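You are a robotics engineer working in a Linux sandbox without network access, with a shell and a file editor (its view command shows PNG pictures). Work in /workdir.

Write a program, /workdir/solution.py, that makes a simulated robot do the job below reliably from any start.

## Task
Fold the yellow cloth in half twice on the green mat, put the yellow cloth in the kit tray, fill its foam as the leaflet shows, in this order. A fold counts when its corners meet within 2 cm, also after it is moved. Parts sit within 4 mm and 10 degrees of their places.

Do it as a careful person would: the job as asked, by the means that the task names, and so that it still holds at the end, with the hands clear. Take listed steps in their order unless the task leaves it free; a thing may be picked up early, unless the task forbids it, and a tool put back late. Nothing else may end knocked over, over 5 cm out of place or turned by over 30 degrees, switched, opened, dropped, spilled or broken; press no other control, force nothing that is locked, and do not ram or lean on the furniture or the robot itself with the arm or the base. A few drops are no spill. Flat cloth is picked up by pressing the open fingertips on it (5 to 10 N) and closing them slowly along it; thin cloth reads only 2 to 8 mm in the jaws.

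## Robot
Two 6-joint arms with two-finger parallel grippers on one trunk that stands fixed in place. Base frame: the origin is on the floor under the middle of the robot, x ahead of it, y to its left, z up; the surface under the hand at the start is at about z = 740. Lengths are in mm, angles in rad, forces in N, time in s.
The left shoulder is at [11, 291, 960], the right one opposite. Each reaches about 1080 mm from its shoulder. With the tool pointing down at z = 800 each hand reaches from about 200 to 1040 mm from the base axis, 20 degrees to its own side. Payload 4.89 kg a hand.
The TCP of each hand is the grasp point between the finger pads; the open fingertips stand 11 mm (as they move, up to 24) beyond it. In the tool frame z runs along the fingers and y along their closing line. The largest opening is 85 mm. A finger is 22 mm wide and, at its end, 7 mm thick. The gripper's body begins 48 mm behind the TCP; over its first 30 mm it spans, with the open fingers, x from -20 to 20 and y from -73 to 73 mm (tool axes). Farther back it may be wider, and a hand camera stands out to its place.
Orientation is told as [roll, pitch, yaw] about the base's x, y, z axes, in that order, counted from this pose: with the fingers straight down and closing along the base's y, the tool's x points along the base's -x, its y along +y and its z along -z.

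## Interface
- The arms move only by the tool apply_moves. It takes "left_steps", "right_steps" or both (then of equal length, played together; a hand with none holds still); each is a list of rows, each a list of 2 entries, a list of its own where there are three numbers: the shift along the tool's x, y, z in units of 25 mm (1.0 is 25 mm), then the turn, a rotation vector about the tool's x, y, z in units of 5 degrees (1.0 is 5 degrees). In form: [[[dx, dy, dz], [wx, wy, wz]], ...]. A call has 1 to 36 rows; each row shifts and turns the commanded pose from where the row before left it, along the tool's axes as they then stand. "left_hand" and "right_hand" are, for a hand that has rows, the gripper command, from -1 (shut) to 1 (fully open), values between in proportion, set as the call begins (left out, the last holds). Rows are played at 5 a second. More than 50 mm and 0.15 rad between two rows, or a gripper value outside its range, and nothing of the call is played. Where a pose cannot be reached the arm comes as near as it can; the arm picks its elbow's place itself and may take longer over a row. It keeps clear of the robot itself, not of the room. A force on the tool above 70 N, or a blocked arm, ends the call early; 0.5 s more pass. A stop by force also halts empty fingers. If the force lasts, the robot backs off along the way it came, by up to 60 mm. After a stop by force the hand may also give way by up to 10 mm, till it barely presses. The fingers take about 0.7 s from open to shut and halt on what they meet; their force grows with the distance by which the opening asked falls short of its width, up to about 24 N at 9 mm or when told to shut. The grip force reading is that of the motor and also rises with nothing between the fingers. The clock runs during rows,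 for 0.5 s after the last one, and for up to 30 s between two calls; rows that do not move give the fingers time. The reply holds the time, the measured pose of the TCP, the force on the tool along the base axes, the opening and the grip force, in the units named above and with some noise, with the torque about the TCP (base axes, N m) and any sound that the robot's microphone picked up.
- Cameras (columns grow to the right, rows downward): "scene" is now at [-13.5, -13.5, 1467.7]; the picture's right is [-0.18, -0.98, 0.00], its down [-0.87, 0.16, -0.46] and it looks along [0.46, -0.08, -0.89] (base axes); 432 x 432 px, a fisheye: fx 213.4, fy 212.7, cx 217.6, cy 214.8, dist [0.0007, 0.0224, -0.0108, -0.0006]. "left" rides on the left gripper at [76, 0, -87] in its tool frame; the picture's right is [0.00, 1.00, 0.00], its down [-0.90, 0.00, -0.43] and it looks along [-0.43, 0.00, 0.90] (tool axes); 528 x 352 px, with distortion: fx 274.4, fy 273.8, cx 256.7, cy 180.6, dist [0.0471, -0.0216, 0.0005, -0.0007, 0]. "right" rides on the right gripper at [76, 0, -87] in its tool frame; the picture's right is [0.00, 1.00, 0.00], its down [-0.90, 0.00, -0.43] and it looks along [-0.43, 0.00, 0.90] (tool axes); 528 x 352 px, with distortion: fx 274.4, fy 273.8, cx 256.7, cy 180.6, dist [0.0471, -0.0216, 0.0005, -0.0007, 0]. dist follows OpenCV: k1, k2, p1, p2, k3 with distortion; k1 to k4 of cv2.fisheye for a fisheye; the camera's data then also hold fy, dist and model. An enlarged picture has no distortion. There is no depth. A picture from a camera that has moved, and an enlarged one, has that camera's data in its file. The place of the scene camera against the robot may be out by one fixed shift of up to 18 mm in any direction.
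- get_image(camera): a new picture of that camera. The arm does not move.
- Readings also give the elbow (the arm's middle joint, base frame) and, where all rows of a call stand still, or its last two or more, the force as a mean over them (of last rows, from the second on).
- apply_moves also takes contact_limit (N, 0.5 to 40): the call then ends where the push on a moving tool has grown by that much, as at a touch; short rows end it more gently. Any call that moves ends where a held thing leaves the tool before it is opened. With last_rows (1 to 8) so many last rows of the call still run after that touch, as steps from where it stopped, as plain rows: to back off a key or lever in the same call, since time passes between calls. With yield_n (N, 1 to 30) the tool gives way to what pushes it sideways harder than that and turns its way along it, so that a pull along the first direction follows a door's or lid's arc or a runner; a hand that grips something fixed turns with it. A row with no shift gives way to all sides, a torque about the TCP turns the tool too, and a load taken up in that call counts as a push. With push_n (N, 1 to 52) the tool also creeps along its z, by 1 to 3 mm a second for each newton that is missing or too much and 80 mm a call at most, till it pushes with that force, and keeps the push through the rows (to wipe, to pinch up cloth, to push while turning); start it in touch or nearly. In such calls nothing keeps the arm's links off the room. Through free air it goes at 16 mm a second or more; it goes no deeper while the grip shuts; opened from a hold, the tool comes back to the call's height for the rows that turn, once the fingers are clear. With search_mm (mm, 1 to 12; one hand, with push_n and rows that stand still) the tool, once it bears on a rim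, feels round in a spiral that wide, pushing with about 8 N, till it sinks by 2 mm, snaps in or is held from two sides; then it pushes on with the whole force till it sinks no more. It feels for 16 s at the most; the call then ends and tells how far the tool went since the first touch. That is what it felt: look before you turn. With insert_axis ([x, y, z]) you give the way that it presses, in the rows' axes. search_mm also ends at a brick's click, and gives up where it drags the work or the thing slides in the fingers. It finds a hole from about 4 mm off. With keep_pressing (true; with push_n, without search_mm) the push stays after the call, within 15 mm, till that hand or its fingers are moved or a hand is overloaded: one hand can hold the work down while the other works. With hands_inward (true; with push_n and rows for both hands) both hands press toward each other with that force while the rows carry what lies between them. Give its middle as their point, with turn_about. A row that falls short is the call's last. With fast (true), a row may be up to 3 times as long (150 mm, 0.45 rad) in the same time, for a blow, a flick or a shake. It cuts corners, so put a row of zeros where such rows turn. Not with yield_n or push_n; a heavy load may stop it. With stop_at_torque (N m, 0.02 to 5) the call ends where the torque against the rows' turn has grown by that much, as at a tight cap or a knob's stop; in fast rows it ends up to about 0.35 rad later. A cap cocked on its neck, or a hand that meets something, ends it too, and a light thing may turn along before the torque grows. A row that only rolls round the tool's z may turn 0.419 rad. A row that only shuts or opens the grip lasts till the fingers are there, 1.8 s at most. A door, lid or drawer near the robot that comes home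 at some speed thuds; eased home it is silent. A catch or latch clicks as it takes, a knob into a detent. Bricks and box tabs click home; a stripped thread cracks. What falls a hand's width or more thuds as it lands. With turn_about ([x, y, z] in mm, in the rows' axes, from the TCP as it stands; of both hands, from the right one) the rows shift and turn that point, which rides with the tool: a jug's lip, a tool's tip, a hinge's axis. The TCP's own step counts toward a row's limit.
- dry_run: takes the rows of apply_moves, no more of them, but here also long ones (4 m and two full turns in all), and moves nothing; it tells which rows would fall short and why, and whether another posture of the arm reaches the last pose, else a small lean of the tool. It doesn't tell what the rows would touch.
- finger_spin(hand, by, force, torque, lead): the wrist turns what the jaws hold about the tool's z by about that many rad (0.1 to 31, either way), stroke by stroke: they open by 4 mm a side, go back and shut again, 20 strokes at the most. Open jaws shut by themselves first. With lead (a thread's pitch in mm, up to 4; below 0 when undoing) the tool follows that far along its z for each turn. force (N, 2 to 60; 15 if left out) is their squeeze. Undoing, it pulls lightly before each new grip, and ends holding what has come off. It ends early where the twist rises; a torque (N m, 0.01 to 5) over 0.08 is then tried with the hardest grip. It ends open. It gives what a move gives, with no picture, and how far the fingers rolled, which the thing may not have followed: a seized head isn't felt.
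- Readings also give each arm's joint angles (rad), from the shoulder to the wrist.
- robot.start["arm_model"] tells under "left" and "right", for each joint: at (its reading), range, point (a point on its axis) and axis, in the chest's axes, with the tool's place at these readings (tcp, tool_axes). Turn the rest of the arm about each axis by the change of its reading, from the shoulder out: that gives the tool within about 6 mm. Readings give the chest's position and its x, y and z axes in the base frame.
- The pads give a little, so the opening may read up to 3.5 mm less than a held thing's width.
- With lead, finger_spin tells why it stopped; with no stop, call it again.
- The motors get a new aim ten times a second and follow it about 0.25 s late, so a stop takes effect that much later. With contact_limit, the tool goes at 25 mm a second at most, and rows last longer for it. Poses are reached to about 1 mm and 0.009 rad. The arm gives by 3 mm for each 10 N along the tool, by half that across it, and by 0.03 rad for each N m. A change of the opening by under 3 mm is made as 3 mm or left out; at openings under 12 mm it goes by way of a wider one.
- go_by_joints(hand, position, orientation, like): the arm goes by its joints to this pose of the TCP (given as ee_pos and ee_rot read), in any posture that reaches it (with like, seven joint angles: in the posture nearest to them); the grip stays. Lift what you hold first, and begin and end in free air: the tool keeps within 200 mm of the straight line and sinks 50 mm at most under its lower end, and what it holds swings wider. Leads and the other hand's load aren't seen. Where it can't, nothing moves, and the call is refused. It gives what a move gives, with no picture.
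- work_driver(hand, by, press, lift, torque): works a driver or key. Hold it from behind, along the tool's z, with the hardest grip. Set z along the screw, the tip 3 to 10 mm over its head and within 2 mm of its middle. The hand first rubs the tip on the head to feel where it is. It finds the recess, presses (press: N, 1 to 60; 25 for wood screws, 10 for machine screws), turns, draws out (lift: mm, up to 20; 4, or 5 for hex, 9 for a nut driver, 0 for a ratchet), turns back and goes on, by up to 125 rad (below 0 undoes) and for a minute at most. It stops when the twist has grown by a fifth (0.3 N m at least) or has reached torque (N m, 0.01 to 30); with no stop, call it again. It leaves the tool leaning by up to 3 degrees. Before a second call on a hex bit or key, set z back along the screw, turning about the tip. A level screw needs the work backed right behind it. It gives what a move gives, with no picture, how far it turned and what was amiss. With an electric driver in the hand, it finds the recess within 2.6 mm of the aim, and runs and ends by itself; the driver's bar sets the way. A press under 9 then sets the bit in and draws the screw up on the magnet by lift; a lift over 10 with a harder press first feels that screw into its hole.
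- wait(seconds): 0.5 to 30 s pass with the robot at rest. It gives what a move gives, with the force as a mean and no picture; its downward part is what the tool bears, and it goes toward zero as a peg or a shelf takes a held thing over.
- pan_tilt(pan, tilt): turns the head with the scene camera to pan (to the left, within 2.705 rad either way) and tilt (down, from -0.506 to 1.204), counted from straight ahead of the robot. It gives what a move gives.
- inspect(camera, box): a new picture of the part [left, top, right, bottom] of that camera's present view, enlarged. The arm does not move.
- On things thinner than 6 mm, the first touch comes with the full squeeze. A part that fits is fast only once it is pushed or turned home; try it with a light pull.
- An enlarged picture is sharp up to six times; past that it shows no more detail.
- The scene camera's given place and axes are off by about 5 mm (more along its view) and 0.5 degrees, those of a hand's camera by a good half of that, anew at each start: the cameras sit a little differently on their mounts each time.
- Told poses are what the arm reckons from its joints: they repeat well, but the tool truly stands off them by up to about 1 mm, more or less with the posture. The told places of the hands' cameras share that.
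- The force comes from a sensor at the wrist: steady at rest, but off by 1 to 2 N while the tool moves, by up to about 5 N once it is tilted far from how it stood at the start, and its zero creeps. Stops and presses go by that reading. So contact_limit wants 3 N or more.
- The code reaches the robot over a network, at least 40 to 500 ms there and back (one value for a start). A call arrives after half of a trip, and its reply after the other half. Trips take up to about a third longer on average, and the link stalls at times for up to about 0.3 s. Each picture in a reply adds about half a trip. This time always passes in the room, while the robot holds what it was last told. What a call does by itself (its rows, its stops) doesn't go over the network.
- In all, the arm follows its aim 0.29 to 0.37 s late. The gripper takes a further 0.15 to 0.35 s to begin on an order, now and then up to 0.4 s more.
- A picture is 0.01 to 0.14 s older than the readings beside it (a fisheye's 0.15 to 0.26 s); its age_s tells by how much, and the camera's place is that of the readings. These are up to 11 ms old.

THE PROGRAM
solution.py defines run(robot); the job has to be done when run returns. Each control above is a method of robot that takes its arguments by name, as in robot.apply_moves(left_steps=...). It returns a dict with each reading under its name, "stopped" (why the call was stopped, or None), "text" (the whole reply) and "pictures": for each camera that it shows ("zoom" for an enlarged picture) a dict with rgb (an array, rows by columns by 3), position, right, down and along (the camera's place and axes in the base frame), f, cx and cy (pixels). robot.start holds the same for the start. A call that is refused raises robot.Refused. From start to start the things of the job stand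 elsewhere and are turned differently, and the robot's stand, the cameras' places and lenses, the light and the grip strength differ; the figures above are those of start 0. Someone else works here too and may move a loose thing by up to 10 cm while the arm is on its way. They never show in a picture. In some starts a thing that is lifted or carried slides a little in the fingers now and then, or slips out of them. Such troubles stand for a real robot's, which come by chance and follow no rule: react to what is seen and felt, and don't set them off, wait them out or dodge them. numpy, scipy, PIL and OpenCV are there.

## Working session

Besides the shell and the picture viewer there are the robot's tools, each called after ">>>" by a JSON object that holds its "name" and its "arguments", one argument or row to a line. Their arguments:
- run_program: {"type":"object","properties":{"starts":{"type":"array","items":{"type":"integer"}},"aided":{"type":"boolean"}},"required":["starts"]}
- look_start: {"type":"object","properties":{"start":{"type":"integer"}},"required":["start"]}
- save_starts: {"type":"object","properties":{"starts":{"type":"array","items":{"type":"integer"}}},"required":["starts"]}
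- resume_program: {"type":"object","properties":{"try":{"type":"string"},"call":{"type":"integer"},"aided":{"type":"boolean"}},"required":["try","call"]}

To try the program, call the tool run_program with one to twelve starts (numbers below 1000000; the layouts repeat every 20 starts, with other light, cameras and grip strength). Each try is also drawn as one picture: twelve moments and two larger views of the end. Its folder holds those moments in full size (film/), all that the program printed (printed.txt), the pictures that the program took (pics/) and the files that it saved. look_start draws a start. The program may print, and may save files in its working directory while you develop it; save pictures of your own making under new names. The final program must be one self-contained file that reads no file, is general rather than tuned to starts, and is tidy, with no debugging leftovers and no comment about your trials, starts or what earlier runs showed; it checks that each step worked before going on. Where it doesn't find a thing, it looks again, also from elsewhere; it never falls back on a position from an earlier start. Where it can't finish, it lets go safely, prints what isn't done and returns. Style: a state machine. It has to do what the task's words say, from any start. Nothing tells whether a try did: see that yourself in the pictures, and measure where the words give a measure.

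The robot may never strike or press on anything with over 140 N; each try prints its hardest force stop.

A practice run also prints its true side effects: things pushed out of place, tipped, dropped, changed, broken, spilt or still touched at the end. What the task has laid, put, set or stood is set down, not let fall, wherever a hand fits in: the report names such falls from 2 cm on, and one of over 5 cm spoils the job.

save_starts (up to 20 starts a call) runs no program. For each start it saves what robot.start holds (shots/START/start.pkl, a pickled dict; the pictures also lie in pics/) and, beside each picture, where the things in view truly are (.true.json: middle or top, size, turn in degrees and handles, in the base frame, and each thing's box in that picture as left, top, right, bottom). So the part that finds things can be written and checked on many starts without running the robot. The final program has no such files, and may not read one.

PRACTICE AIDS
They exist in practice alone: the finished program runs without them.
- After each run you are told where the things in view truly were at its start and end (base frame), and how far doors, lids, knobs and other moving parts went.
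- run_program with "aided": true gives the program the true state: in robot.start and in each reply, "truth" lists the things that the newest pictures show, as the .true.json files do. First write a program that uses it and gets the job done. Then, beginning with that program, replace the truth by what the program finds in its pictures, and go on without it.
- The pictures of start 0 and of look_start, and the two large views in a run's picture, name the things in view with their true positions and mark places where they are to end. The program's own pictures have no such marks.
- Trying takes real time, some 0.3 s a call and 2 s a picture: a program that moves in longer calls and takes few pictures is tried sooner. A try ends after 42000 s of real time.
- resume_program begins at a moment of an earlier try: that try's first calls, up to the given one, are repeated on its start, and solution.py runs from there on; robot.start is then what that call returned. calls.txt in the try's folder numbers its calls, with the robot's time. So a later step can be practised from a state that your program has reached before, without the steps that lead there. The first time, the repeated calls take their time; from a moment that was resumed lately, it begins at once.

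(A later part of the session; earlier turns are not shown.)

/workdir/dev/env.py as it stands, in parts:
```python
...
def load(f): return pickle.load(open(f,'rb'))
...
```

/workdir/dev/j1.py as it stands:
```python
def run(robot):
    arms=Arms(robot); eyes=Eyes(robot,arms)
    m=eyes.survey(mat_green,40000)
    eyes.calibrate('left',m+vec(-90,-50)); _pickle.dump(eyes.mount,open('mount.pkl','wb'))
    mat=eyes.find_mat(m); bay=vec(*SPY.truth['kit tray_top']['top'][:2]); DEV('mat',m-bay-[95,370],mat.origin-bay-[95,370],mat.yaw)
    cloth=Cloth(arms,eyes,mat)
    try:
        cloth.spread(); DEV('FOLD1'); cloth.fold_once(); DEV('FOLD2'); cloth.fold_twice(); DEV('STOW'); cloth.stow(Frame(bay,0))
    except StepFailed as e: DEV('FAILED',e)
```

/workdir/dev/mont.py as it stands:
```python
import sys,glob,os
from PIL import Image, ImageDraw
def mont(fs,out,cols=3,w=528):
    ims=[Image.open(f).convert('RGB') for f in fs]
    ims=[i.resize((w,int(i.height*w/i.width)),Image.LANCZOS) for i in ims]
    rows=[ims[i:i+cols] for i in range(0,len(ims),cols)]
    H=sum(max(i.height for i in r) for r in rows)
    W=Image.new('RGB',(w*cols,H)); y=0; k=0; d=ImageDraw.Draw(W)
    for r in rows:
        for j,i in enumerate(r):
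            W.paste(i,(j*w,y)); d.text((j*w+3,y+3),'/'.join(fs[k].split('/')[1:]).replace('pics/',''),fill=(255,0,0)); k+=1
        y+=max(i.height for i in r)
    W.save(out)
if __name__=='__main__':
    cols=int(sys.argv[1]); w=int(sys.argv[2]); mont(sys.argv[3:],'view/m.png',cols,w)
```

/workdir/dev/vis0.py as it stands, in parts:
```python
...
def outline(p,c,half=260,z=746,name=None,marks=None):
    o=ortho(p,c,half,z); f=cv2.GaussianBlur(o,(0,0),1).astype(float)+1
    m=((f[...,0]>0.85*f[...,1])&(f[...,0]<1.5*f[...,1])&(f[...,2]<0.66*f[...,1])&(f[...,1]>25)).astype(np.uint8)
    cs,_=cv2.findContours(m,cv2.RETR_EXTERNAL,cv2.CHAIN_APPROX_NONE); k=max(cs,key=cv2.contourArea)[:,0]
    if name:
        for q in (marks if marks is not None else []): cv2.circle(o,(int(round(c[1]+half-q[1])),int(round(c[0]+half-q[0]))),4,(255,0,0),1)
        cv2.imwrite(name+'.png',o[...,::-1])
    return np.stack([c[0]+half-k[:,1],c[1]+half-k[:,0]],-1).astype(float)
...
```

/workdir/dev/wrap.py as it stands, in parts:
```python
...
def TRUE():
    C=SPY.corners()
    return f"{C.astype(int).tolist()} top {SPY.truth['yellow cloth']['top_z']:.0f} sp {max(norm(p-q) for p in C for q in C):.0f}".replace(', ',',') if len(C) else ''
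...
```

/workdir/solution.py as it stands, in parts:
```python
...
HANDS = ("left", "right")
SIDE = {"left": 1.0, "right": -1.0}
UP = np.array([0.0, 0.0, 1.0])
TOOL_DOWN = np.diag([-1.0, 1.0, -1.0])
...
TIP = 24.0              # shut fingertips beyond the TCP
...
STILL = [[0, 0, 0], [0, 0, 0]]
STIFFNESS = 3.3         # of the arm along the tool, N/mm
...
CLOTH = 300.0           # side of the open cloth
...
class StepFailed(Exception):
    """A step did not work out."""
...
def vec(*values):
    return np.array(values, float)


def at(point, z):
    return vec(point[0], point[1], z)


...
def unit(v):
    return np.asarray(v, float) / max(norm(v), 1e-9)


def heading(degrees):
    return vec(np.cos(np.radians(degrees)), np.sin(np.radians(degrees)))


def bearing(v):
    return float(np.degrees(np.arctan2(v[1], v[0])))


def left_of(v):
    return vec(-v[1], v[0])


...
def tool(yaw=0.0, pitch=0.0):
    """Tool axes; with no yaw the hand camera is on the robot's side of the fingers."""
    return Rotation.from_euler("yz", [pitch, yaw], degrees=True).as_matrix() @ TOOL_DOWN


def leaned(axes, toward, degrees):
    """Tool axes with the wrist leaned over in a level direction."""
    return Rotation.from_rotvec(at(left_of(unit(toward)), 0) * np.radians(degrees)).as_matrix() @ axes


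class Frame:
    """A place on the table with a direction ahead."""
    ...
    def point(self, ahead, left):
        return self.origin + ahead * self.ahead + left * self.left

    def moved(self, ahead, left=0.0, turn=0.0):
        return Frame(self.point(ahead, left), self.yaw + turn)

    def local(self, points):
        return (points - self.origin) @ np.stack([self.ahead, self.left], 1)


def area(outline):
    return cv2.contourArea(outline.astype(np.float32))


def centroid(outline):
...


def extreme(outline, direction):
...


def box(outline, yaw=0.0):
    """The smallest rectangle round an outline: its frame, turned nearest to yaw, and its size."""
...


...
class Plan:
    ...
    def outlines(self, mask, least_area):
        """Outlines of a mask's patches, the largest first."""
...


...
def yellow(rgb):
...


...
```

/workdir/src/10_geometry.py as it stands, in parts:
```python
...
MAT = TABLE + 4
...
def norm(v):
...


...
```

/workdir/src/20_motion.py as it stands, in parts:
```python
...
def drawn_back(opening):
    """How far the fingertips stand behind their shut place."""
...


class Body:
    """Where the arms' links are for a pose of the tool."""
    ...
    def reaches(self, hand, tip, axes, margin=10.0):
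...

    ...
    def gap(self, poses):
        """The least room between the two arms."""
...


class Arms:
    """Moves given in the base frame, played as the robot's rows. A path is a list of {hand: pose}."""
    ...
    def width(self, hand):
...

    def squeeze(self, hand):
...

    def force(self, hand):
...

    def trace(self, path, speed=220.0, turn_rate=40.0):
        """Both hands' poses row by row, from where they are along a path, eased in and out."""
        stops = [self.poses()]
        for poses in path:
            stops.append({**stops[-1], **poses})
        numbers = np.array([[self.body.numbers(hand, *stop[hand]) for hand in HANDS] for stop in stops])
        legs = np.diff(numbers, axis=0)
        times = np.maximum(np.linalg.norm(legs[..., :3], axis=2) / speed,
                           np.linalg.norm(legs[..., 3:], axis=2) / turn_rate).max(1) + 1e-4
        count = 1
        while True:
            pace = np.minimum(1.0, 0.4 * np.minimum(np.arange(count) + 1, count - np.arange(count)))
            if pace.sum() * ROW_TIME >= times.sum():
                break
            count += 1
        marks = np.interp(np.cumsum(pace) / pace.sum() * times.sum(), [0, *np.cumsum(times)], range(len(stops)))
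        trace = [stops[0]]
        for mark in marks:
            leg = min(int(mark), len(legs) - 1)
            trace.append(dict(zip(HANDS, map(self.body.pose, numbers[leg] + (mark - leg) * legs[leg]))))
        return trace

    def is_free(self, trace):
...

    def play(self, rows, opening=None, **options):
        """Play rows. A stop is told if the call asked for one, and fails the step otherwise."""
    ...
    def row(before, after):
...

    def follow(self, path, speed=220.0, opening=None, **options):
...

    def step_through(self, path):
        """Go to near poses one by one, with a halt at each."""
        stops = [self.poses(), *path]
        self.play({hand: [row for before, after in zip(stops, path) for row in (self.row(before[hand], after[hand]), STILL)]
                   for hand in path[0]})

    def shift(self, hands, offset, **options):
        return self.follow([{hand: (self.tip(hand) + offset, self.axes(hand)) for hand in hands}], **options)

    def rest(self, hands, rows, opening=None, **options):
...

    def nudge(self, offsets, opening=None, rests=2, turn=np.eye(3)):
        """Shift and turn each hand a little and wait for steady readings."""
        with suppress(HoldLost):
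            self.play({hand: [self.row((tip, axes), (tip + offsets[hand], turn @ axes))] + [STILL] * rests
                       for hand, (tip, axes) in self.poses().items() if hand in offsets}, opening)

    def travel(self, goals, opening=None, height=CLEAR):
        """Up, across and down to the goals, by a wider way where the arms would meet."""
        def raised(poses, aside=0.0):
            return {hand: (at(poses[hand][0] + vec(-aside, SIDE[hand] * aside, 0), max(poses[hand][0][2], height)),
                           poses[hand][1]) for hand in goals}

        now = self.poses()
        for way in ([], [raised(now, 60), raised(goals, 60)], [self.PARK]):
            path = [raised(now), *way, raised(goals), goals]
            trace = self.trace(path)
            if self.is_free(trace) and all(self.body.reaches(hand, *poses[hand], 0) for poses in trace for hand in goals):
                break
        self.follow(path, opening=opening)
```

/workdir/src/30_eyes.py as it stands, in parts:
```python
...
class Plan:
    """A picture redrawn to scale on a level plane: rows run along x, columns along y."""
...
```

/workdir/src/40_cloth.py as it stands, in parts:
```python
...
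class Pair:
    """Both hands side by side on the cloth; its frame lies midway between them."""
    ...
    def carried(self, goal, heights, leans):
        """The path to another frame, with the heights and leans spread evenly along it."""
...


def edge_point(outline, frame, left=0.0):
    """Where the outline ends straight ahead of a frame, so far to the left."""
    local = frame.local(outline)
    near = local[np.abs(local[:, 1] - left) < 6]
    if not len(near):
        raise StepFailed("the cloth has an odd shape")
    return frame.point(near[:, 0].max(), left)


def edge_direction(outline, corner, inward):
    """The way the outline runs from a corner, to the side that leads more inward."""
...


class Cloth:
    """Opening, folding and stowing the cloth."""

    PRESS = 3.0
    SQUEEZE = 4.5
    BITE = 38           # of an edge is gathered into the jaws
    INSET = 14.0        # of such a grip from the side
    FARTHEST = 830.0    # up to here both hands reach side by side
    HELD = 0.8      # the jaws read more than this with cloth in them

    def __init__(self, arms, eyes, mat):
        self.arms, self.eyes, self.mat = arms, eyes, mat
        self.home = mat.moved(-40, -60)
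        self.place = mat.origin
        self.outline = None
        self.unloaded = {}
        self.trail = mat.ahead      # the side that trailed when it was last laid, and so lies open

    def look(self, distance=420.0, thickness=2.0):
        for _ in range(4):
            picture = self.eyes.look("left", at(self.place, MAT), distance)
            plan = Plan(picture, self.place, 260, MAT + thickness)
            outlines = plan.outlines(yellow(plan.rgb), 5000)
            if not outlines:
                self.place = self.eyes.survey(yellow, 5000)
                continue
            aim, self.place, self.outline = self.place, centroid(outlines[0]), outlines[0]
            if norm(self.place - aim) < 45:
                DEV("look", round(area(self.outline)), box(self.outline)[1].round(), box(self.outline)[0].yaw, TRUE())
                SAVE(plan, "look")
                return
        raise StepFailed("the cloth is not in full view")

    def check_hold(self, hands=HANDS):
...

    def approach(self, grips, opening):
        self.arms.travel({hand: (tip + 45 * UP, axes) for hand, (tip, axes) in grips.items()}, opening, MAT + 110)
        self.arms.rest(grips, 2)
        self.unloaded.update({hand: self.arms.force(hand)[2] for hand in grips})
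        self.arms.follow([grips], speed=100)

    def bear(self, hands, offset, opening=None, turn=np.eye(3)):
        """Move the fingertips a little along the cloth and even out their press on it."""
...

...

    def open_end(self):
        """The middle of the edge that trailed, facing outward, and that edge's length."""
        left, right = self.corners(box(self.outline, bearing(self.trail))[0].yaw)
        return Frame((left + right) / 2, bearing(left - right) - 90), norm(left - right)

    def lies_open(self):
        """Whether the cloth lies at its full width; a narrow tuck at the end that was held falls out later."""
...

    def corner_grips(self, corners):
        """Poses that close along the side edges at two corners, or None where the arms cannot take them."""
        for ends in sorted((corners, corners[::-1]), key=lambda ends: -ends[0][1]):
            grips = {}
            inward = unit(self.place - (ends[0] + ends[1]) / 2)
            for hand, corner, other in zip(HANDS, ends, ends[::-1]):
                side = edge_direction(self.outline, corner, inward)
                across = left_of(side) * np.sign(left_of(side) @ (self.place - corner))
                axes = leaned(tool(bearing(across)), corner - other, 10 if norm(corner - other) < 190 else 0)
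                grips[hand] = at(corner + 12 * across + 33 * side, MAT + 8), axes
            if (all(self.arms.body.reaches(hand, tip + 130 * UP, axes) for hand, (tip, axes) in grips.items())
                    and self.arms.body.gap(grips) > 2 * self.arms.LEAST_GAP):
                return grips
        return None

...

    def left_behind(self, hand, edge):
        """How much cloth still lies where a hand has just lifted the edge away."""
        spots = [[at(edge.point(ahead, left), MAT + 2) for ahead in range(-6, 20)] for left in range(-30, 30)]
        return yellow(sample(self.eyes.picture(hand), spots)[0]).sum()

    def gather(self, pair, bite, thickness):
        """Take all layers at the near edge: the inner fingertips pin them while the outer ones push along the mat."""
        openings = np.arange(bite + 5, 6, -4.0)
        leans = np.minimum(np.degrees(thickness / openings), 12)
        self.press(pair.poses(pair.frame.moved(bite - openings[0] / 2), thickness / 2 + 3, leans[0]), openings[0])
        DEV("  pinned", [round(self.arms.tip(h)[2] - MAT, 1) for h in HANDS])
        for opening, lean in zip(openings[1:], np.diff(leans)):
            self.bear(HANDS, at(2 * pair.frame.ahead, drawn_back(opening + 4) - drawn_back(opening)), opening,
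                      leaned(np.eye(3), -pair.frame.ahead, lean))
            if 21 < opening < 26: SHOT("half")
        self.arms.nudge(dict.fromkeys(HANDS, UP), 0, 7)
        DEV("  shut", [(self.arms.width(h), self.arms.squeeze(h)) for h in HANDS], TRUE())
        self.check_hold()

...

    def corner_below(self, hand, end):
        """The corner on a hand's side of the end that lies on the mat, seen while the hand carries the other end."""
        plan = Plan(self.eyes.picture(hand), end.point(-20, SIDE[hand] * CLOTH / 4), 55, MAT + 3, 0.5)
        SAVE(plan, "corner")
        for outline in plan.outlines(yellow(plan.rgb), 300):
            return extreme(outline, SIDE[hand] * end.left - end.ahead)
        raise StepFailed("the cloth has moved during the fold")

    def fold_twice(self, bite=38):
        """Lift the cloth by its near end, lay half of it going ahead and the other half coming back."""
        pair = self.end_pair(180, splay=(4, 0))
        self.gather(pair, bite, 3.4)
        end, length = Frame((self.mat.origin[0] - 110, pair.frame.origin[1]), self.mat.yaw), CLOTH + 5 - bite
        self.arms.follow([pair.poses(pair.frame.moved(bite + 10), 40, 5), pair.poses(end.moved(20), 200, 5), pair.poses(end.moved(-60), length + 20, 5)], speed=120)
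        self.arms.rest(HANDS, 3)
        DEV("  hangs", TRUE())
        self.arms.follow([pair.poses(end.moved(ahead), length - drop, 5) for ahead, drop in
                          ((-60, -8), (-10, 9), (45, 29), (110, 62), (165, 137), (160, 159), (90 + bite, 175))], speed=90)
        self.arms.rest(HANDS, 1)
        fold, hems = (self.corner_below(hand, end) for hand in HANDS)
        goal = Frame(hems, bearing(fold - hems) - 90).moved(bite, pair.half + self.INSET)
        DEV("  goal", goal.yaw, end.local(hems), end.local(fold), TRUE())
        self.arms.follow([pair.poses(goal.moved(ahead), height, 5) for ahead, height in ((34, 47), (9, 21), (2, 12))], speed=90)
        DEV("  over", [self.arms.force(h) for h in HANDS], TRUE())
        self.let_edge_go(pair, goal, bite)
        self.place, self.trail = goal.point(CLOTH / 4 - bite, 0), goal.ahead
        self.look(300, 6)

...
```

View /workdir/view/m.png

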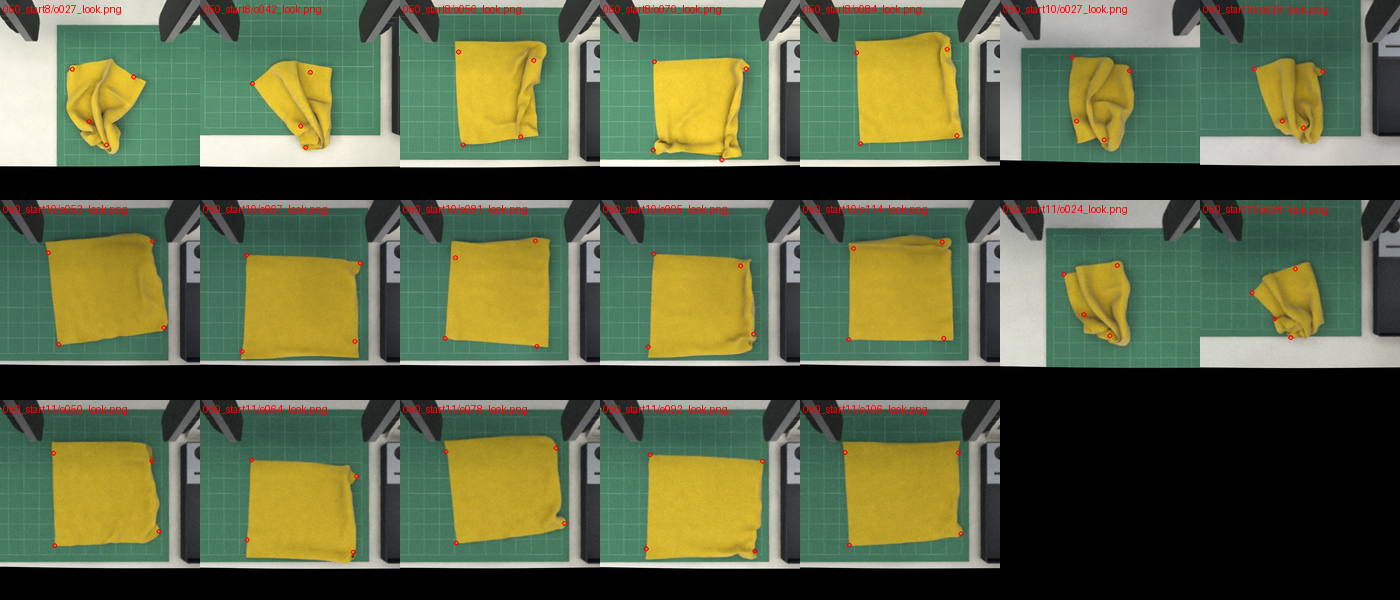

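```bash
cd /workdir && nproc; cat dev/env.py; python3 - <<'E'
import json,numpy as np
for s in range(20):
    J=json.load(open(f'shots/{s}/pics/000_scene.true.json')); J=J if isinstance(J,list) else J['things']
    c=[t for t in J if t['name']=='yellow cloth'][0]; m=[t for t in J if t['name']=='green mat'][0]
    oc=np.array(c['own_corners'])[:,:2]; fr=oc[2]; out=[]
    for ang in (0,15,25):
        d=-np.array([np.cos(np.radians(ang)),np.sin(np.radians(ang))])
        out.append(next((p for p in range(0,600,5) if np.linalg.norm(fr+[-30,12]+p*d-[60,-420])<870),None))
    print(s,m['top'][:2],c['centre'][:2],oc.astype(int).tolist(),min(q[0] for q in c['corners']),out,[(t['name'],t.get('centre',t.get('top'))[:2]) for t in J if t.get('centre',[0,-1])[1]>-100 and t['name']!='yellow cloth'])
E
```

```text
2
import glob,pickle,sys,os
for f in sorted(glob.glob('/workdir/src/*.py')): exec(compile(open(f).read(),f,'exec'))
np.set_printoptions(precision=2,suppress=True,linewidth=200)
def DEV(*a): print(*a)
def SAVE(*a,**k): pass
def TRUE(): return ''
def load(f): return pickle.load(open(f,'rb'))
def corr(pic,m): return Eyes.corrected(Eyes,pic,m)
def show(ims,cols=3,name='m'):
    ims=[np.clip(i,0,255).astype(np.uint8) for i in ims]; ims=[np.dstack([i]*3) if i.ndim==2 else i for i in ims]
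    h=max(i.shape[0] for i in ims); w=max(i.shape[1] for i in ims); rows=-(-len(ims)//cols)
    W=np.zeros((rows*h,cols*w,3),np.uint8)
    for k,i in enumerate(ims): W[k//cols*h:k//cols*h+i.shape[0],k%cols*w:k%cols*w+i.shape[1]]=i
    cv2.imwrite(f'/workdir/view/{name}.png',W[...,::-1])
0 [775.0, 180.0] [771.0, 245.0] [[745, 285], [690, 237], [881, 188], [884, 318]] 673.0 [185, 150, 140] [('green mat', [775.0, 180.0]), ('kit tray', [680.0, -190.0])]
1 [725.0, 180.0] [739.0, 270.0] [[701, 306], [654, 249], [836, 223], [853, 340]] 637.0 [175, 140, 130] [('green mat', [725.0, 180.0]), ('kit tray', [630.0, -190.0])]
2 [725.0, 180.0] [789.0, 172.0] [[770, 223], [709, 186], [861, 69], [906, 220]] 680.0 [60, 55, 50] [('green mat', [725.0, 180.0]), ('kit tray', [630.0, -190.0])]
3 [725.0, 180.0] [759.0, 264.0] [[721, 332], [681, 264], [849, 171], [891, 317]] 658.0 [135, 110, 105] [('green mat', [725.0, 180.0]), ('kit tray', [630.0, -190.0])]
4 [675.0, 180.0] [736.0, 213.0] [[699, 258], [664, 195], [850, 216], [798, 338]] 659.0 [180, 150, 135] [('green mat', [675.0, 180.0]), ('kit tray', [580.0, -190.0])]
5 [675.0, 180.0] [641.0, 194.0] [[595, 226], [568, 159], [759, 144], [742, 298]] 546.0 [20, 15, 15] [('green mat', [675.0, 180.0]), ('kit tray', [580.0, -190.0])]
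6 [775.0, 80.0] [854.0, 152.0] [[821, 198], [773, 145], [957, 91], [954, 240]] 748.0 [175, 150, 145] [('green mat', [775.0, 80.0]), ('kit tray', [680.0, -290.0])]
7 [775.0, 130.0] [765.0, 146.0] [[730, 194], [685, 139], [878, 97], [870, 256]] 662.0 [100, 85, 85] [('green mat', [775.0, 130.0]), ('kit tray', [680.0, -240.0])]
8 [725.0, 130.0] [698.0, 249.0] [[672, 286], [611, 240], [788, 169], [808, 329]] 597.0 [70, 60, 55] [('green mat', [725.0, 130.0]), ('kit tray', [630.0, -240.0])]
9 [675.0, 180.0] [674.0, 271.0] [[657, 314], [591, 285], [753, 163], [802, 311]] 569.0 [30, 25, 25] [('green mat', [675.0, 180.0]), ('kit tray', [580.0, -190.0])]
10 [725.0, 130.0] [765.0, 160.0] [[732, 224], [683, 152], [863, 86], [898, 235]] 667.0 [75, 65, 65] [('green mat', [725.0, 130.0]), ('kit tray', [630.0, -240.0])]
11 [725.0, 180.0] [712.0, 268.0] [[697, 321], [642, 253], [825, 234], [802, 373]] 628.0 [180, 140, 130] [('green mat', [725.0, 180.0]), ('kit tray', [630.0, -190.0])]
12 [675.0, 180.0] [701.0, 238.0] [[696, 281], [611, 266], [772, 154], [843, 282]] 593.0 [40, 35, 35] [('green mat', [675.0, 180.0]), ('kit tray', [580.0, -190.0])]Traceback (most recent call last):
  File "<stdin>", line 4, in <module>
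IndexError: list index out of range
```

```bash
cd /workdir && cat > /tmp/v.py <<'E'
exec(open('dev/env.py').read())
import pickle
fs=[]
for s in range(20):
    D=pickle.load(open(f'data/look{s}.pkl','rb')); T=D['truth']; T=T if isinstance(T,dict) else {t['name']:t for t in T}
    c=T['yellow cloth']; p=Plan(D['left'],c['centre'],170,MAT+2)
    o=np.clip(p.rgb,0,255).astype(np.uint8).copy()
    for q in c['own_corners']: cv2.circle(o,tuple(int(round(v)) for v in ((np.array(q[:2])-p.origin)/p.step)[::-1]),5,(255,0,0),2)
    cv2.imwrite(f'/tmp/s{s:02d}.png',o[::-1,::-1,::-1])
E
python3 /tmp/v.py && python3 dev/mont.py 7 200 /tmp/s??.png
```

```text
(no output)
```

View /workdir/view/m.png

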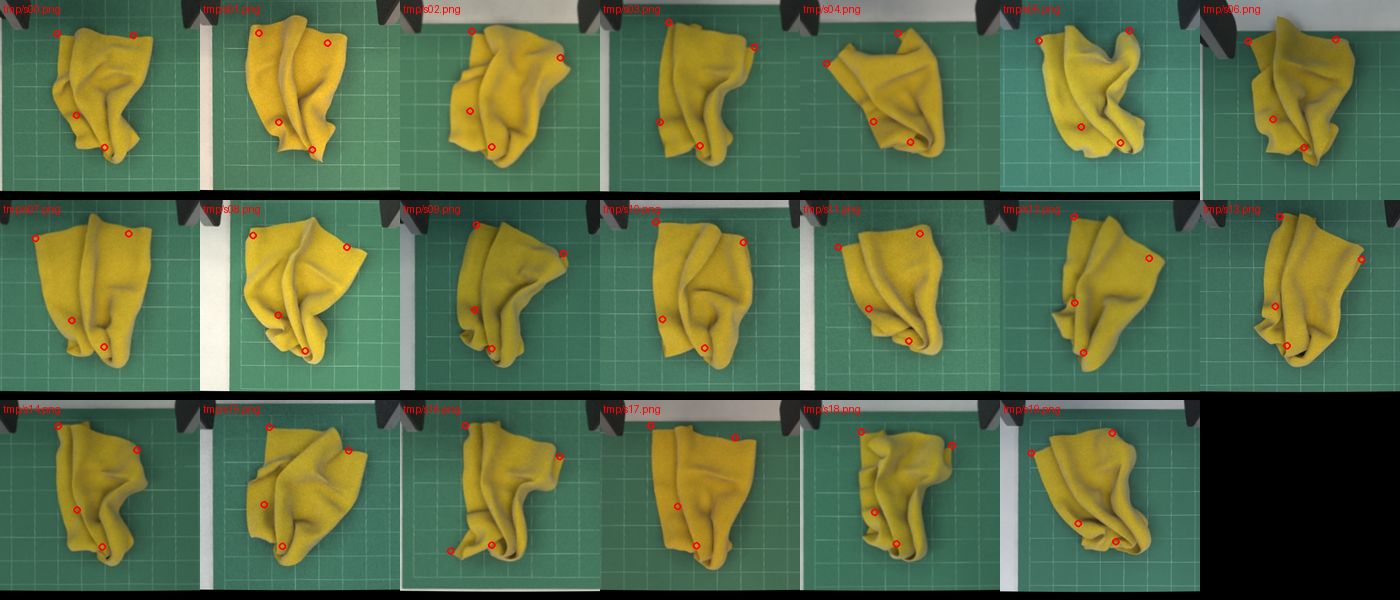

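```bash
cd /workdir && cp src/40_cloth.py dev/cloth_v6.txt && python3 - <<'E'
s=open('src/20_motion.py').read()
a=s.index('    def step_through('); b=s.index('    def shift(')
s=s[:a]+s[b:]
a=s.index('    def nudge('); b=s.index('    def travel(')
s=s[:a]+'''    def nudge(self, moves, opening=None):
        """Move each hand by the small step between two poses and wait for steady readings."""
        with suppress(HoldLost):
            self.play({hand: [self.row(*move)] + [STILL] * 3 for hand, move in moves.items()}, opening)

    def can_follow(self, path, start=None, margin=0.0):
        trace = self.trace(path, start=start)
        return self.is_free(trace) and all(self.body.reaches(hand, *poses[hand], margin) for poses in trace for hand in path[-1])

'''+s[b:]
s=s.replace('''            trace = self.trace(path)
            if self.is_free(trace) and all(self.body.reaches(hand, *poses[hand], 0) for poses in trace for hand in goals):
''','''            if self.can_follow(path):
''')
s=s.replace('def trace(self, path, speed=220.0, turn_rate=40.0):','def trace(self, path, speed=220.0, turn_rate=40.0, start=None):').replace('stops = [self.poses()]\n        for poses in path:','stops = [start or self.poses()]\n        for poses in path:')
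open('src/20_motion.py','w').write(s)

s=open('src/40_cloth.py').read()
s=s[:s.index('def edge_point(')]+'''class Grip:
    """How a hand closes on cloth at a pose.

    Without a way inward both fingertips pinch the top layer up. With one, the inner fingertip pins
    the cloth there while the outer one comes along the mat and gathers all layers of the edge.
    """

    def __init__(self, pose, inward=(0.0, 0.0), thickness=0.0):
        self.tip, self.axes = pose
        self.inward, self.thickness = vec(*inward), thickness

    def pose(self, opening):
        lean = min(np.degrees(self.thickness / max(opening, 1)), 11)
        return self.tip - at(self.inward * opening / 2, drawn_back(opening)), leaned(self.axes, -self.inward, lean)


'''+s[s.index('def edge_point('):s.index('class Cloth:')]+'''class Cloth:
    """Opening, folding and stowing the cloth."""

    PRESS = 3.0
    SQUEEZE = 5.0
    BITE = 38.0         # of an edge is gathered into the jaws
    INSET = 13.0        # of such a grip from the side
    HELD = 0.8          # the jaws read more than this with cloth in them

    def __init__(self, arms, eyes, mat):
        self.arms, self.eyes, self.mat = arms, eyes, mat
        self.home = mat.moved(-40, -60)
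        self.place = mat.origin
        self.outline = None
        self.unloaded = {}
        self.trail = mat.ahead      # the side that trailed when it was last laid, and so lies open

'''+s[s.index('    def look('):s.index('    def approach(')]+'''    def bear(self, grips, opening, next_opening):
        """Close the fingertips a little and even out their press on the cloth; tells how far off it is then."""
        def excess(hand):
            return self.arms.force(hand)[2] - self.unloaded[hand] - self.PRESS

        moves = {}
        for hand, grip in grips.items():
            tip, axes = grip.pose(next_opening)
            moves[hand] = grip.pose(opening), (tip + excess(hand) / STIFFNESS * UP, axes)
        self.arms.nudge(moves, next_opening)
        return max(abs(excess(hand)) for hand in grips)

    def press(self, grips, opening):
        """Set the open fingertips on the cloth, lightly: hard pressed layers catch in each other."""
        poses = {hand: grip.pose(opening) for hand, grip in grips.items()}
        self.arms.travel({hand: (tip + 45 * UP, axes) for hand, (tip, axes) in poses.items()}, opening, MAT + 110)
        self.arms.rest(grips, 2)
        self.unloaded.update({hand: self.arms.force(hand)[2] for hand in grips})
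        self.arms.follow([poses], speed=100)
        if not any(self.bear(grips, opening, opening) < 1 for _ in range(14)):
            raise StepFailed("the fingertips do not rest on the cloth")

    def take(self, grips, opening):
        """Close the pressing fingertips step by step; tells which hands caught nothing."""
        self.press(grips, opening)
        DEV("  pressed", {h: round(self.arms.tip(h)[2] - MAT + drawn_back(opening), 1) for h in grips})
        closing = grips
        while closing and opening > 0:
            self.bear(closing, opening, max(opening - 5, 0))
            opening -= 5
            closing = {hand: grip for hand, grip in closing.items() if opening > 13 or self.arms.squeeze(hand) < self.SQUEEZE}
        self.arms.nudge({hand: ((0 * UP, self.arms.axes(hand)), (3 * UP, self.arms.axes(hand))) for hand in grips})
        DEV("  take", {h: (self.arms.width(h), self.arms.squeeze(h)) for h in grips}, TRUE())
        return [hand for hand in grips if self.arms.width(hand) < self.HELD]

    def pinch(self, poses, openings):
        """Pinch up the top layer; a hand that misses tries the next opening."""
        for opening in openings:
            poses = {hand: poses[hand] for hand in self.take({hand: Grip(pose) for hand, pose in poses.items()}, opening)}
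            if not poses:
                return
        raise StepFailed("the fingers did not catch the cloth")

    def gather(self, pair, bite, thickness):
        """Take all layers of the edge that a pair of hands stands at."""
        poses = pair.poses(pair.frame.moved(bite), thickness / 2 + 3)
        self.take({hand: Grip(pose, pair.frame.ahead, thickness) for hand, pose in poses.items()}, bite + 5)
        self.arms.rest(HANDS, 6, 0)
        SHOT("shut"); DEV("  shut", [(self.arms.width(h), self.arms.squeeze(h)) for h in HANDS], TRUE())
        self.check_hold()

    def let_go(self, hands=HANDS):
        """Open the jaws at once, so that the pleat in them springs out, and leave upward."""
        self.arms.rest(hands, 5, 70)
        self.arms.shift(hands, 50 * UP, speed=120)

    def corners(self, outward, fan=45.0):
        return [extreme(self.outline, heading(outward + turn)) for turn in (fan, -fan)]

    def draw_near(self):
        """Drag the cloth by its near end toward the robot, till both hands reach its far end."""
        way = unit(vec(200, 0) - self.place)
        near = self.outline[self.outline @ way > (self.outline @ way).max() - 70].mean(0) - 8 * way
        ends = list(zip(HANDS, self.corners(0)))
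        pull = next((pull for pull in range(0, 250, 10)
                     if all(self.arms.body.reaches(hand, at(end + pull * way, MAT + 130), tool()) for hand, end in ends)), 250) + 40
        self.pinch({"left": (at(near, MAT + 8), tool())}, (60, 70, 80))
        self.arms.follow([{"left": (at(near + run * way, MAT + 17), tool())} for run in (0, pull)], speed=140)
        self.let_go(["left"])
        self.place, self.trail = self.place + pull * way, -way

'''+s[s.index('    def open_end('):s.index('    def corner_grips(')]+'''    def lift_plans(self, corners):
        """Ways to take two corners and hang the cloth over the mat: (grips, pair, direction to lay it, path)."""
        for ends, yaws in product(sorted((corners, corners[::-1]), key=lambda ends: -ends[0][1]),
                                  ((-90, 90), (90, 90), (-90, -90))):
            inward = unit(self.place - (ends[0] + ends[1]) / 2)
            sides = [edge_direction(self.outline, corner, inward) for corner in ends]
            spots = [corner + self.BITE * side + self.INSET * left_of(side) * np.sign(left_of(side) @ (self.place - corner))
                     for corner, side in zip(ends, sides)]
            pair = Pair(*spots, 10 if norm(spots[0] - spots[1]) < 180 else 0, yaws)
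            onward = -np.sign(pair.frame.ahead @ inward)
            grips = {}
            for hand, spot, side in zip(HANDS, spots, sides):
                axes = leaned(tool(bearing(-onward * side) + pair.yaws[hand]), SIDE[hand] * pair.frame.left, pair.splay[hand])
                grips[hand] = Grip((at(spot, MAT + 4), axes), side, 2.5)
            start = {hand: (grip.tip + 60 * UP, grip.pose(self.BITE)[1]) for hand, grip in grips.items()}
            pair.frame = pair.frame.moved(-40 * onward)
            path = pair.carried(self.home.moved(-150 * onward), (130, 240, 305, 322), (0, 0 if onward > 0 else 22))
            if self.arms.body.gap(start) > 2 * self.arms.LEAST_GAP and self.arms.can_follow(path, start, 10):
                yield grips, pair, onward, path

    def shake_out(self):
        """Lift the cloth by the ends of its fullest edge, let it hang taut and lay it down trailing."""
        yaw = box(self.outline, bearing(self.trail))[0].yaw
        edges = [self.corners(yaw + turn, 50) for turn in (0, 90, -90, 180)]
        if area(self.outline) < 0.6 * CLOTH ** 2:
            edges = edges[:1]
        elif norm(np.subtract(*edges[0])) < CLOTH - 10:
            edges.sort(key=lambda edge: abs(norm(np.subtract(*edge)) - CLOTH))
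        plan = next((plan for edge in edges for plan in self.lift_plans(edge)), None)
        if plan is None:
            return self.draw_near()
        grips, pair, onward, path = plan
        DEV("  edges", [round(norm(np.subtract(*e))) for e in edges], [g.tip for g in grips.values()], pair.yaws)
        missed = self.take(grips, self.BITE + 6)
        if missed:
            self.pinch({hand: (grips[hand].tip, grips[hand].axes) for hand in missed}, (55, 65))
        self.arms.follow(path)
        hang, lean = self.home.moved(-150 * onward), 0 if onward > 0 else 22
        pair.half = 145
        self.arms.follow([pair.poses(hang, 322, lean)], speed=20, contact_limit=3)
        pair.half = norm(self.arms.tip("left") - self.arms.tip("right")) / 2 - 1
        DEV("  gap", round(2 * pair.half + 2), onward, [self.arms.width(h) for h in HANDS], TRUE())
        self.arms.follow([pair.poses(hang.moved(onward * run), height, lean if height > 200 else 0)
                          for run, height in ((-15, 292), (30, 230), (170, 78), (240, 34), (270, 28))], speed=150)
        self.let_go()
        self.place, self.trail = self.home.origin, -onward * self.home.ahead

    def spread(self):
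        for _ in range(7):
            self.look()
            if self.lies_open():
                return
            self.shake_out()
        raise StepFailed("the cloth does not lie open")

    def fold_once(self):
        """Lift the middle line till the halves hang together, and lay them down trailing."""
        middles = [self.open_end()[0].moved(-CLOTH / 2, 0, turn) for turn in (90, -90)]
        ends = [edge_point(self.outline, middle) - 12 * middle.ahead for middle in middles]
        pair = Pair(*sorted(ends, key=lambda end: -end[1]), yaws=(90, 90))
        goal = self.mat.moved(-22, max(30 - self.mat.origin[1], -110), -90)
        self.pinch(pair.poses(pair.frame, 3), (39, 42, 45))
        self.arms.follow([pair.poses(pair.frame, 175, 10)], speed=120)
        self.arms.follow(pair.carried(goal.moved(135), (175, 150), (10, 30)), speed=150)
        self.arms.rest(HANDS, 3)
        DEV("  hangs", [self.arms.width(h) for h in HANDS], TRUE())
        self.check_hold()
        self.arms.follow([pair.poses(goal.moved(ahead), height, 30) for ahead, height in
                          ((135, 140), (95, 127), (55, 108), (20, 80), (-10, 45), (-30, 22), (-45, 10), (-70, 9))], speed=90)
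        self.arms.rest(HANDS, 4, 16)
        self.arms.follow([pair.poses(goal.moved(ahead), height, 30) for ahead, height in ((-102, 31), (-115, 89))], speed=100)
        self.place, self.trail = goal.origin, goal.ahead
        self.look(thickness=3)

    def near_pair(self):
        """The hands at both corners of the folded cloth's near end."""
        frame = box(self.outline, self.mat.yaw + 180)[0]
        right, left = (frame.local(corner)[1] for corner in self.corners(frame.yaw, 60))
        return Pair(edge_point(self.outline, frame, left + self.INSET), edge_point(self.outline, frame, right - self.INSET), (4, 1))

'''+s[s.index('    def left_behind('):s.index('    def gather(')]+s[s.index('    def corner_below('):s.index('    def fold_twice(')].replace('SIDE[hand] * end.left - end.ahead','heading(end.yaw + 120 * SIDE[hand])')+'''    def fold_twice(self):
        """Lift the cloth by its near end, lay half of it going ahead and the other half coming back."""
        pair = self.near_pair()
        self.gather(pair, self.BITE, 3.4)
        end = Frame((self.mat.origin[0] - 100, pair.frame.origin[1]), self.mat.yaw)
        self.arms.follow([pair.poses(pair.frame.moved(48), 40, 5), pair.poses(end.moved(20), 200, 5),
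                          pair.poses(end.moved(-40), 287, 5)], speed=120)
        self.arms.rest(HANDS, 3)
        DEV("  hangs", [self.arms.width(h) for h in HANDS], TRUE())
        self.arms.follow([pair.poses(end.moved(ahead), height, 5) for ahead, height in
                          ((-40, 275), (10, 258), (65, 238), (130, 205), (185, 130), (180, 108), (148, 92))], speed=90)
        self.arms.rest(HANDS, 1)
        fold, hems = (self.corner_below(hand, end) for hand in HANDS)
        goal = Frame(hems, bearing(fold - hems) - 90).moved(0, pair.half + self.INSET)
        DEV("  goal", goal.yaw, end.local(hems), end.local(fold), TRUE())
        self.arms.follow([pair.poses(goal.moved(ahead), height, 5) for ahead, height in ((72, 47), (45, 28), (33, 24))], speed=90)
        DEV("  over", self.arms.tip("right"), TRUE())
        self.let_go()
        self.place, self.trail = goal.point(CLOTH / 4, 0), goal.ahead
        self.look(300, 6)

    def stow(self, bay, bite=50):
        """Take the folded cloth by the edge where its corners meet and lay it in the tray."""
        pair = self.near_pair()
        self.gather(pair, bite, 7.0)
        lift = pair.poses(pair.frame.moved(bite + 17), 45, 10)
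        pair.frame, pair.splay = pair.frame.moved(120), {"left": 14, "right": -10}
        self.arms.follow([lift, *pair.carried(bay.moved(95), (130, 170, 170), (10, 25))], speed=120)
        self.arms.rest(HANDS, 3)
        DEV("  hangs", [self.arms.width(h) for h in HANDS], self.arms.tip("right"), TRUE())
        self.arms.follow([pair.poses(bay.moved(ahead), height, lean) for ahead, height, lean in
                          ((80, 163 - bite, 25), (55, 140 - bite, 25), (20, 110 - bite, 15), (bite - 62, 30, 8), (bite - 80, 22, 5))], speed=70)
        DEV("  laid", [self.arms.force(h) for h in HANDS], TRUE())
        self.let_go()
        self.place, self.trail = bay.origin, bay.ahead
        self.look(300, 8)
'''
s=s.replace('end.point(-20, SIDE[hand] * CLOTH / 4), 55','end.point(0, SIDE[hand] * CLOTH / 4), 55')
open('src/40_cloth.py','w').write(s)
E
sed -i 's/cloth.stow(Frame(bay,0))/cloth.stow(Frame(bay,0),50 if int(_os.getcwd().split("start")[-1])%2 else 62)/' dev/j1.py
cat src/*.py dev/j1.py dev/wrap.py > solution.py
cat > dev/fake.py <<'E'
# kinematic stand-in for offline checks
class Fake:
    class Refused(Exception): pass
    def __init__(s,n=0):
        s.start=load(f'/workdir/shots/{n}/start.pkl'); s.r={k:v for k,v in s.start.items()}; s.r['stopped']=None; s.r['text']=''; s.body=Body(s.start); s.worst=1e9
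    def apply_moves(s,**kw):
        r=dict(s.r); P={h:(np.array(r[h+'_ee_pos'],float),Rotation.from_euler('xyz',r[h+'_ee_rot']).as_matrix()@TOOL_DOWN) for h in HANDS}
        n=max(len(kw.get(h+'_steps',[])) for h in HANDS); bad=set()
        for i in range(n):
            for h in HANDS:
                if h+'_steps' in kw:
                    d,w=map(np.array,kw[h+'_steps'][i]); assert norm(d)*25<=50 and np.radians(norm(w)*5)<=0.15,(d,w)
                    p,A=P[h]; P[h]=(p+A@d*25,A@Rotation.from_rotvec(w*5,degrees=True).as_matrix())
                    if not s.body.reaches(h,P[h][0]+TIP*P[h][1][:,2],P[h][1],0): bad.add(h); where=P[h][0]
        if bad:
            import traceback; print('   REACH',bad,where,[f.name+':'+str(f.lineno) for f in traceback.extract_stack()[-5:-2]])
        for h in HANDS:
            r[h+'_ee_pos']=P[h][0]; r[h+'_ee_rot']=Rotation.from_matrix(P[h][1]@TOOL_DOWN).as_euler('xyz')
            if h+'_hand' in kw: r[h+'_width']=max(3,(kw[h+'_hand']+1)/2*85)
            z=(P[h][0]+TIP*P[h][1][:,2])[2]+drawn_back(r[h+'_width']); r[h+'_contact_force']=[0,0,max(0,MAT+2.5-z)*3.3]
        s.r=r; return r
E
cat > /tmp/t.py <<'E'
exec(open('dev/env.py').read()); exec(open('dev/fake.py').read())
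import time
def SHOT(*a): pass
def DEV(*a):
    if 'edges' in a[0]: print(*a)
for s in range(20):
    D=load(f'data/look{s}.pkl'); T=D['truth']; T=T if isinstance(T,dict) else {t['name']:t for t in T}
    m=[t for k,t in T.items() if k.startswith('green mat')][0]['top']
    a=Arms(Fake(s)); c=Cloth(a,None,Frame(m[:2],0)); a.travel(a.PARK)
    p=Plan(D['left'],T['yellow cloth']['centre'],260,MAT+2); c.outline=p.outlines(yellow(p.rgb),5000)[0]; c.place=centroid(c.outline)
    t=time.time()
    try:
        for k in range(3):
            old=c.place; c.shake_out(); print(s,'->',c.place,round(time.time()-t,1))
            if np.allclose(c.place,c.home.origin): break
            c.outline=c.outline+c.place-old; a.travel(a.PARK)
    except StepFailed as e: print(s,'FAIL',e)
E
python3 /tmp/t.py 2>&1 | cut -c1-170
```

```text
0 -> [652.38 186.35] 0.1
  edges [157] [array([704.06, 245.36, 748.  ]), array([702.27, 116.51, 748.  ])] {'left': -90, 'right': 90}
0 -> [735. 120.] 0.2
1 -> [635.47 212.42] 0.1
  edges [163] [array([692.56, 279.66, 748.  ]), array([676.67, 140.96, 748.  ])] {'left': -90, 'right': 90}
1 -> [685. 120.] 0.2
  edges [158] [array([877.03, 200.73, 748.  ]), array([822.86,  85.74, 748.  ])] {'left': -90, 'right': 90}
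2 -> [685. 120.] 0.1
3 -> [631.95 198.54] 0.1
  edges [151] [array([703.59, 244.94, 748.  ]), array([668.18, 126.86, 748.  ])] {'left': -90, 'right': 90}
3 -> [685. 120.] 0.2
4 -> [616.19 166.13] 0.1
  edges [159] [array([641.25, 252.32, 748.  ]), array([691.43, 126.84, 748.  ])] {'left': -90, 'right': 90}
4 -> [635. 120.] 0.2
  edges [154] [array([711.21, 278.89, 748.  ]), array([716.62, 148.86, 748.  ])] {'left': -90, 'right': 90}
5 -> [635. 120.] 0.1
6 -> [696.1 112.7] 0.1
  edges [141] [array([784.73, 169.27, 748.  ]), array([721.68,  38.24, 748.  ])] {'left': -90, 'right': 90}
6 -> [735.  20.] 0.2
7 -> [683.97 126.2 ] 0.1
  edges [199] [array([730.32, 211.93, 748.  ]), array([740.78,  43.88, 748.  ])] {'left': -90, 'right': 90}
7 -> [735.  70.] 0.2
  edges [203] [array([781.38, 325.42, 748.  ]), array([749.25, 163.03, 748.  ])] {'left': -90, 'right': 90}
8 -> [685.  70.] 0.1
  edges [166] [array([764.97, 311.28, 748.  ]), array([722.9 , 190.85, 748.  ])] {'left': -90, 'right': 90}
9 -> [635. 120.] 0.1
10 -> [676.29 129.62] 0.1
  edges [149] [array([748.48, 194.25, 748.  ]), array([725.03,  60.28, 748.  ])] {'left': -90, 'right': 90}
10 -> [685.  70.] 0.2
11 -> [594.96 199.38] 0.1
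  edges [154] [array([624.52, 275.58, 748.  ]), array([655.02, 144.96, 748.  ])] {'left': -90, 'right': 90}
11 -> [685. 120.] 0.2
  edges [172] [array([801.26, 278.18, 748.  ]), array([737.84, 153.34, 748.  ])] {'left': -90, 'right': 90}
12 -> [635. 120.] 0.1
Traceback (most recent call last):
  File "/tmp/t.py", line 8, in <module>
    m=[t for k,t in T.items() if k.startswith('green mat')][0]['top']
      ~~~~~~~~~~~~~~~~~~~~~~~~~~~~~~~~~~~~~~~~~~~~~~~~~~~~~^^^
IndexError: list index out of range
```

```bash
cd /workdir && python3 - <<'E'
import json
for s in range(12,20):
    J=json.load(open(f'shots/{s}/pics/000_scene.true.json')); J=J if isinstance(J,list) else J['things']
    print(s,[t['name'] for t in J])
E
```

```text
12 ['yellow cloth', 'green mat', 'kit tray', 'blue spray bottle', 'red primer bottle', 'green wax tube', 'pocket squeegee', 'felt block', 'kit tray']
13 ['yellow cloth', 'kit tray', 'blue spray bottle', 'red primer bottle', 'green wax tube', 'pocket squeegee', 'felt block', 'kit tray', 'cleaning kit leaflet']
14 ['yellow cloth', 'kit tray', 'blue spray bottle', 'red primer bottle', 'green wax tube', 'pocket squeegee', 'felt block', 'kit tray']
15 ['yellow cloth', 'green mat', 'kit tray', 'blue spray bottle', 'red primer bottle', 'green wax tube', 'pocket squeegee', 'felt block', 'kit tray', 'cleaning kit leaflet']
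16 ['yellow cloth', 'green mat', 'kit tray', 'blue spray bottle', 'red primer bottle', 'green wax tube', 'pocket squeegee', 'felt block', 'kit tray']
17 ['yellow cloth', 'green mat', 'kit tray', 'blue spray bottle', 'red primer bottle', 'green wax tube', 'pocket squeegee', 'felt block', 'kit tray']
18 ['yellow cloth', 'green mat', 'kit tray', 'blue spray bottle', 'red primer bottle', 'green wax tube', 'pocket squeegee', 'felt block', 'kit tray']
19 ['yellow cloth', 'green mat', 'kit tray', 'blue spray bottle', 'red primer bottle', 'green wax tube', 'pocket squeegee', 'felt block', 'kit tray']
```

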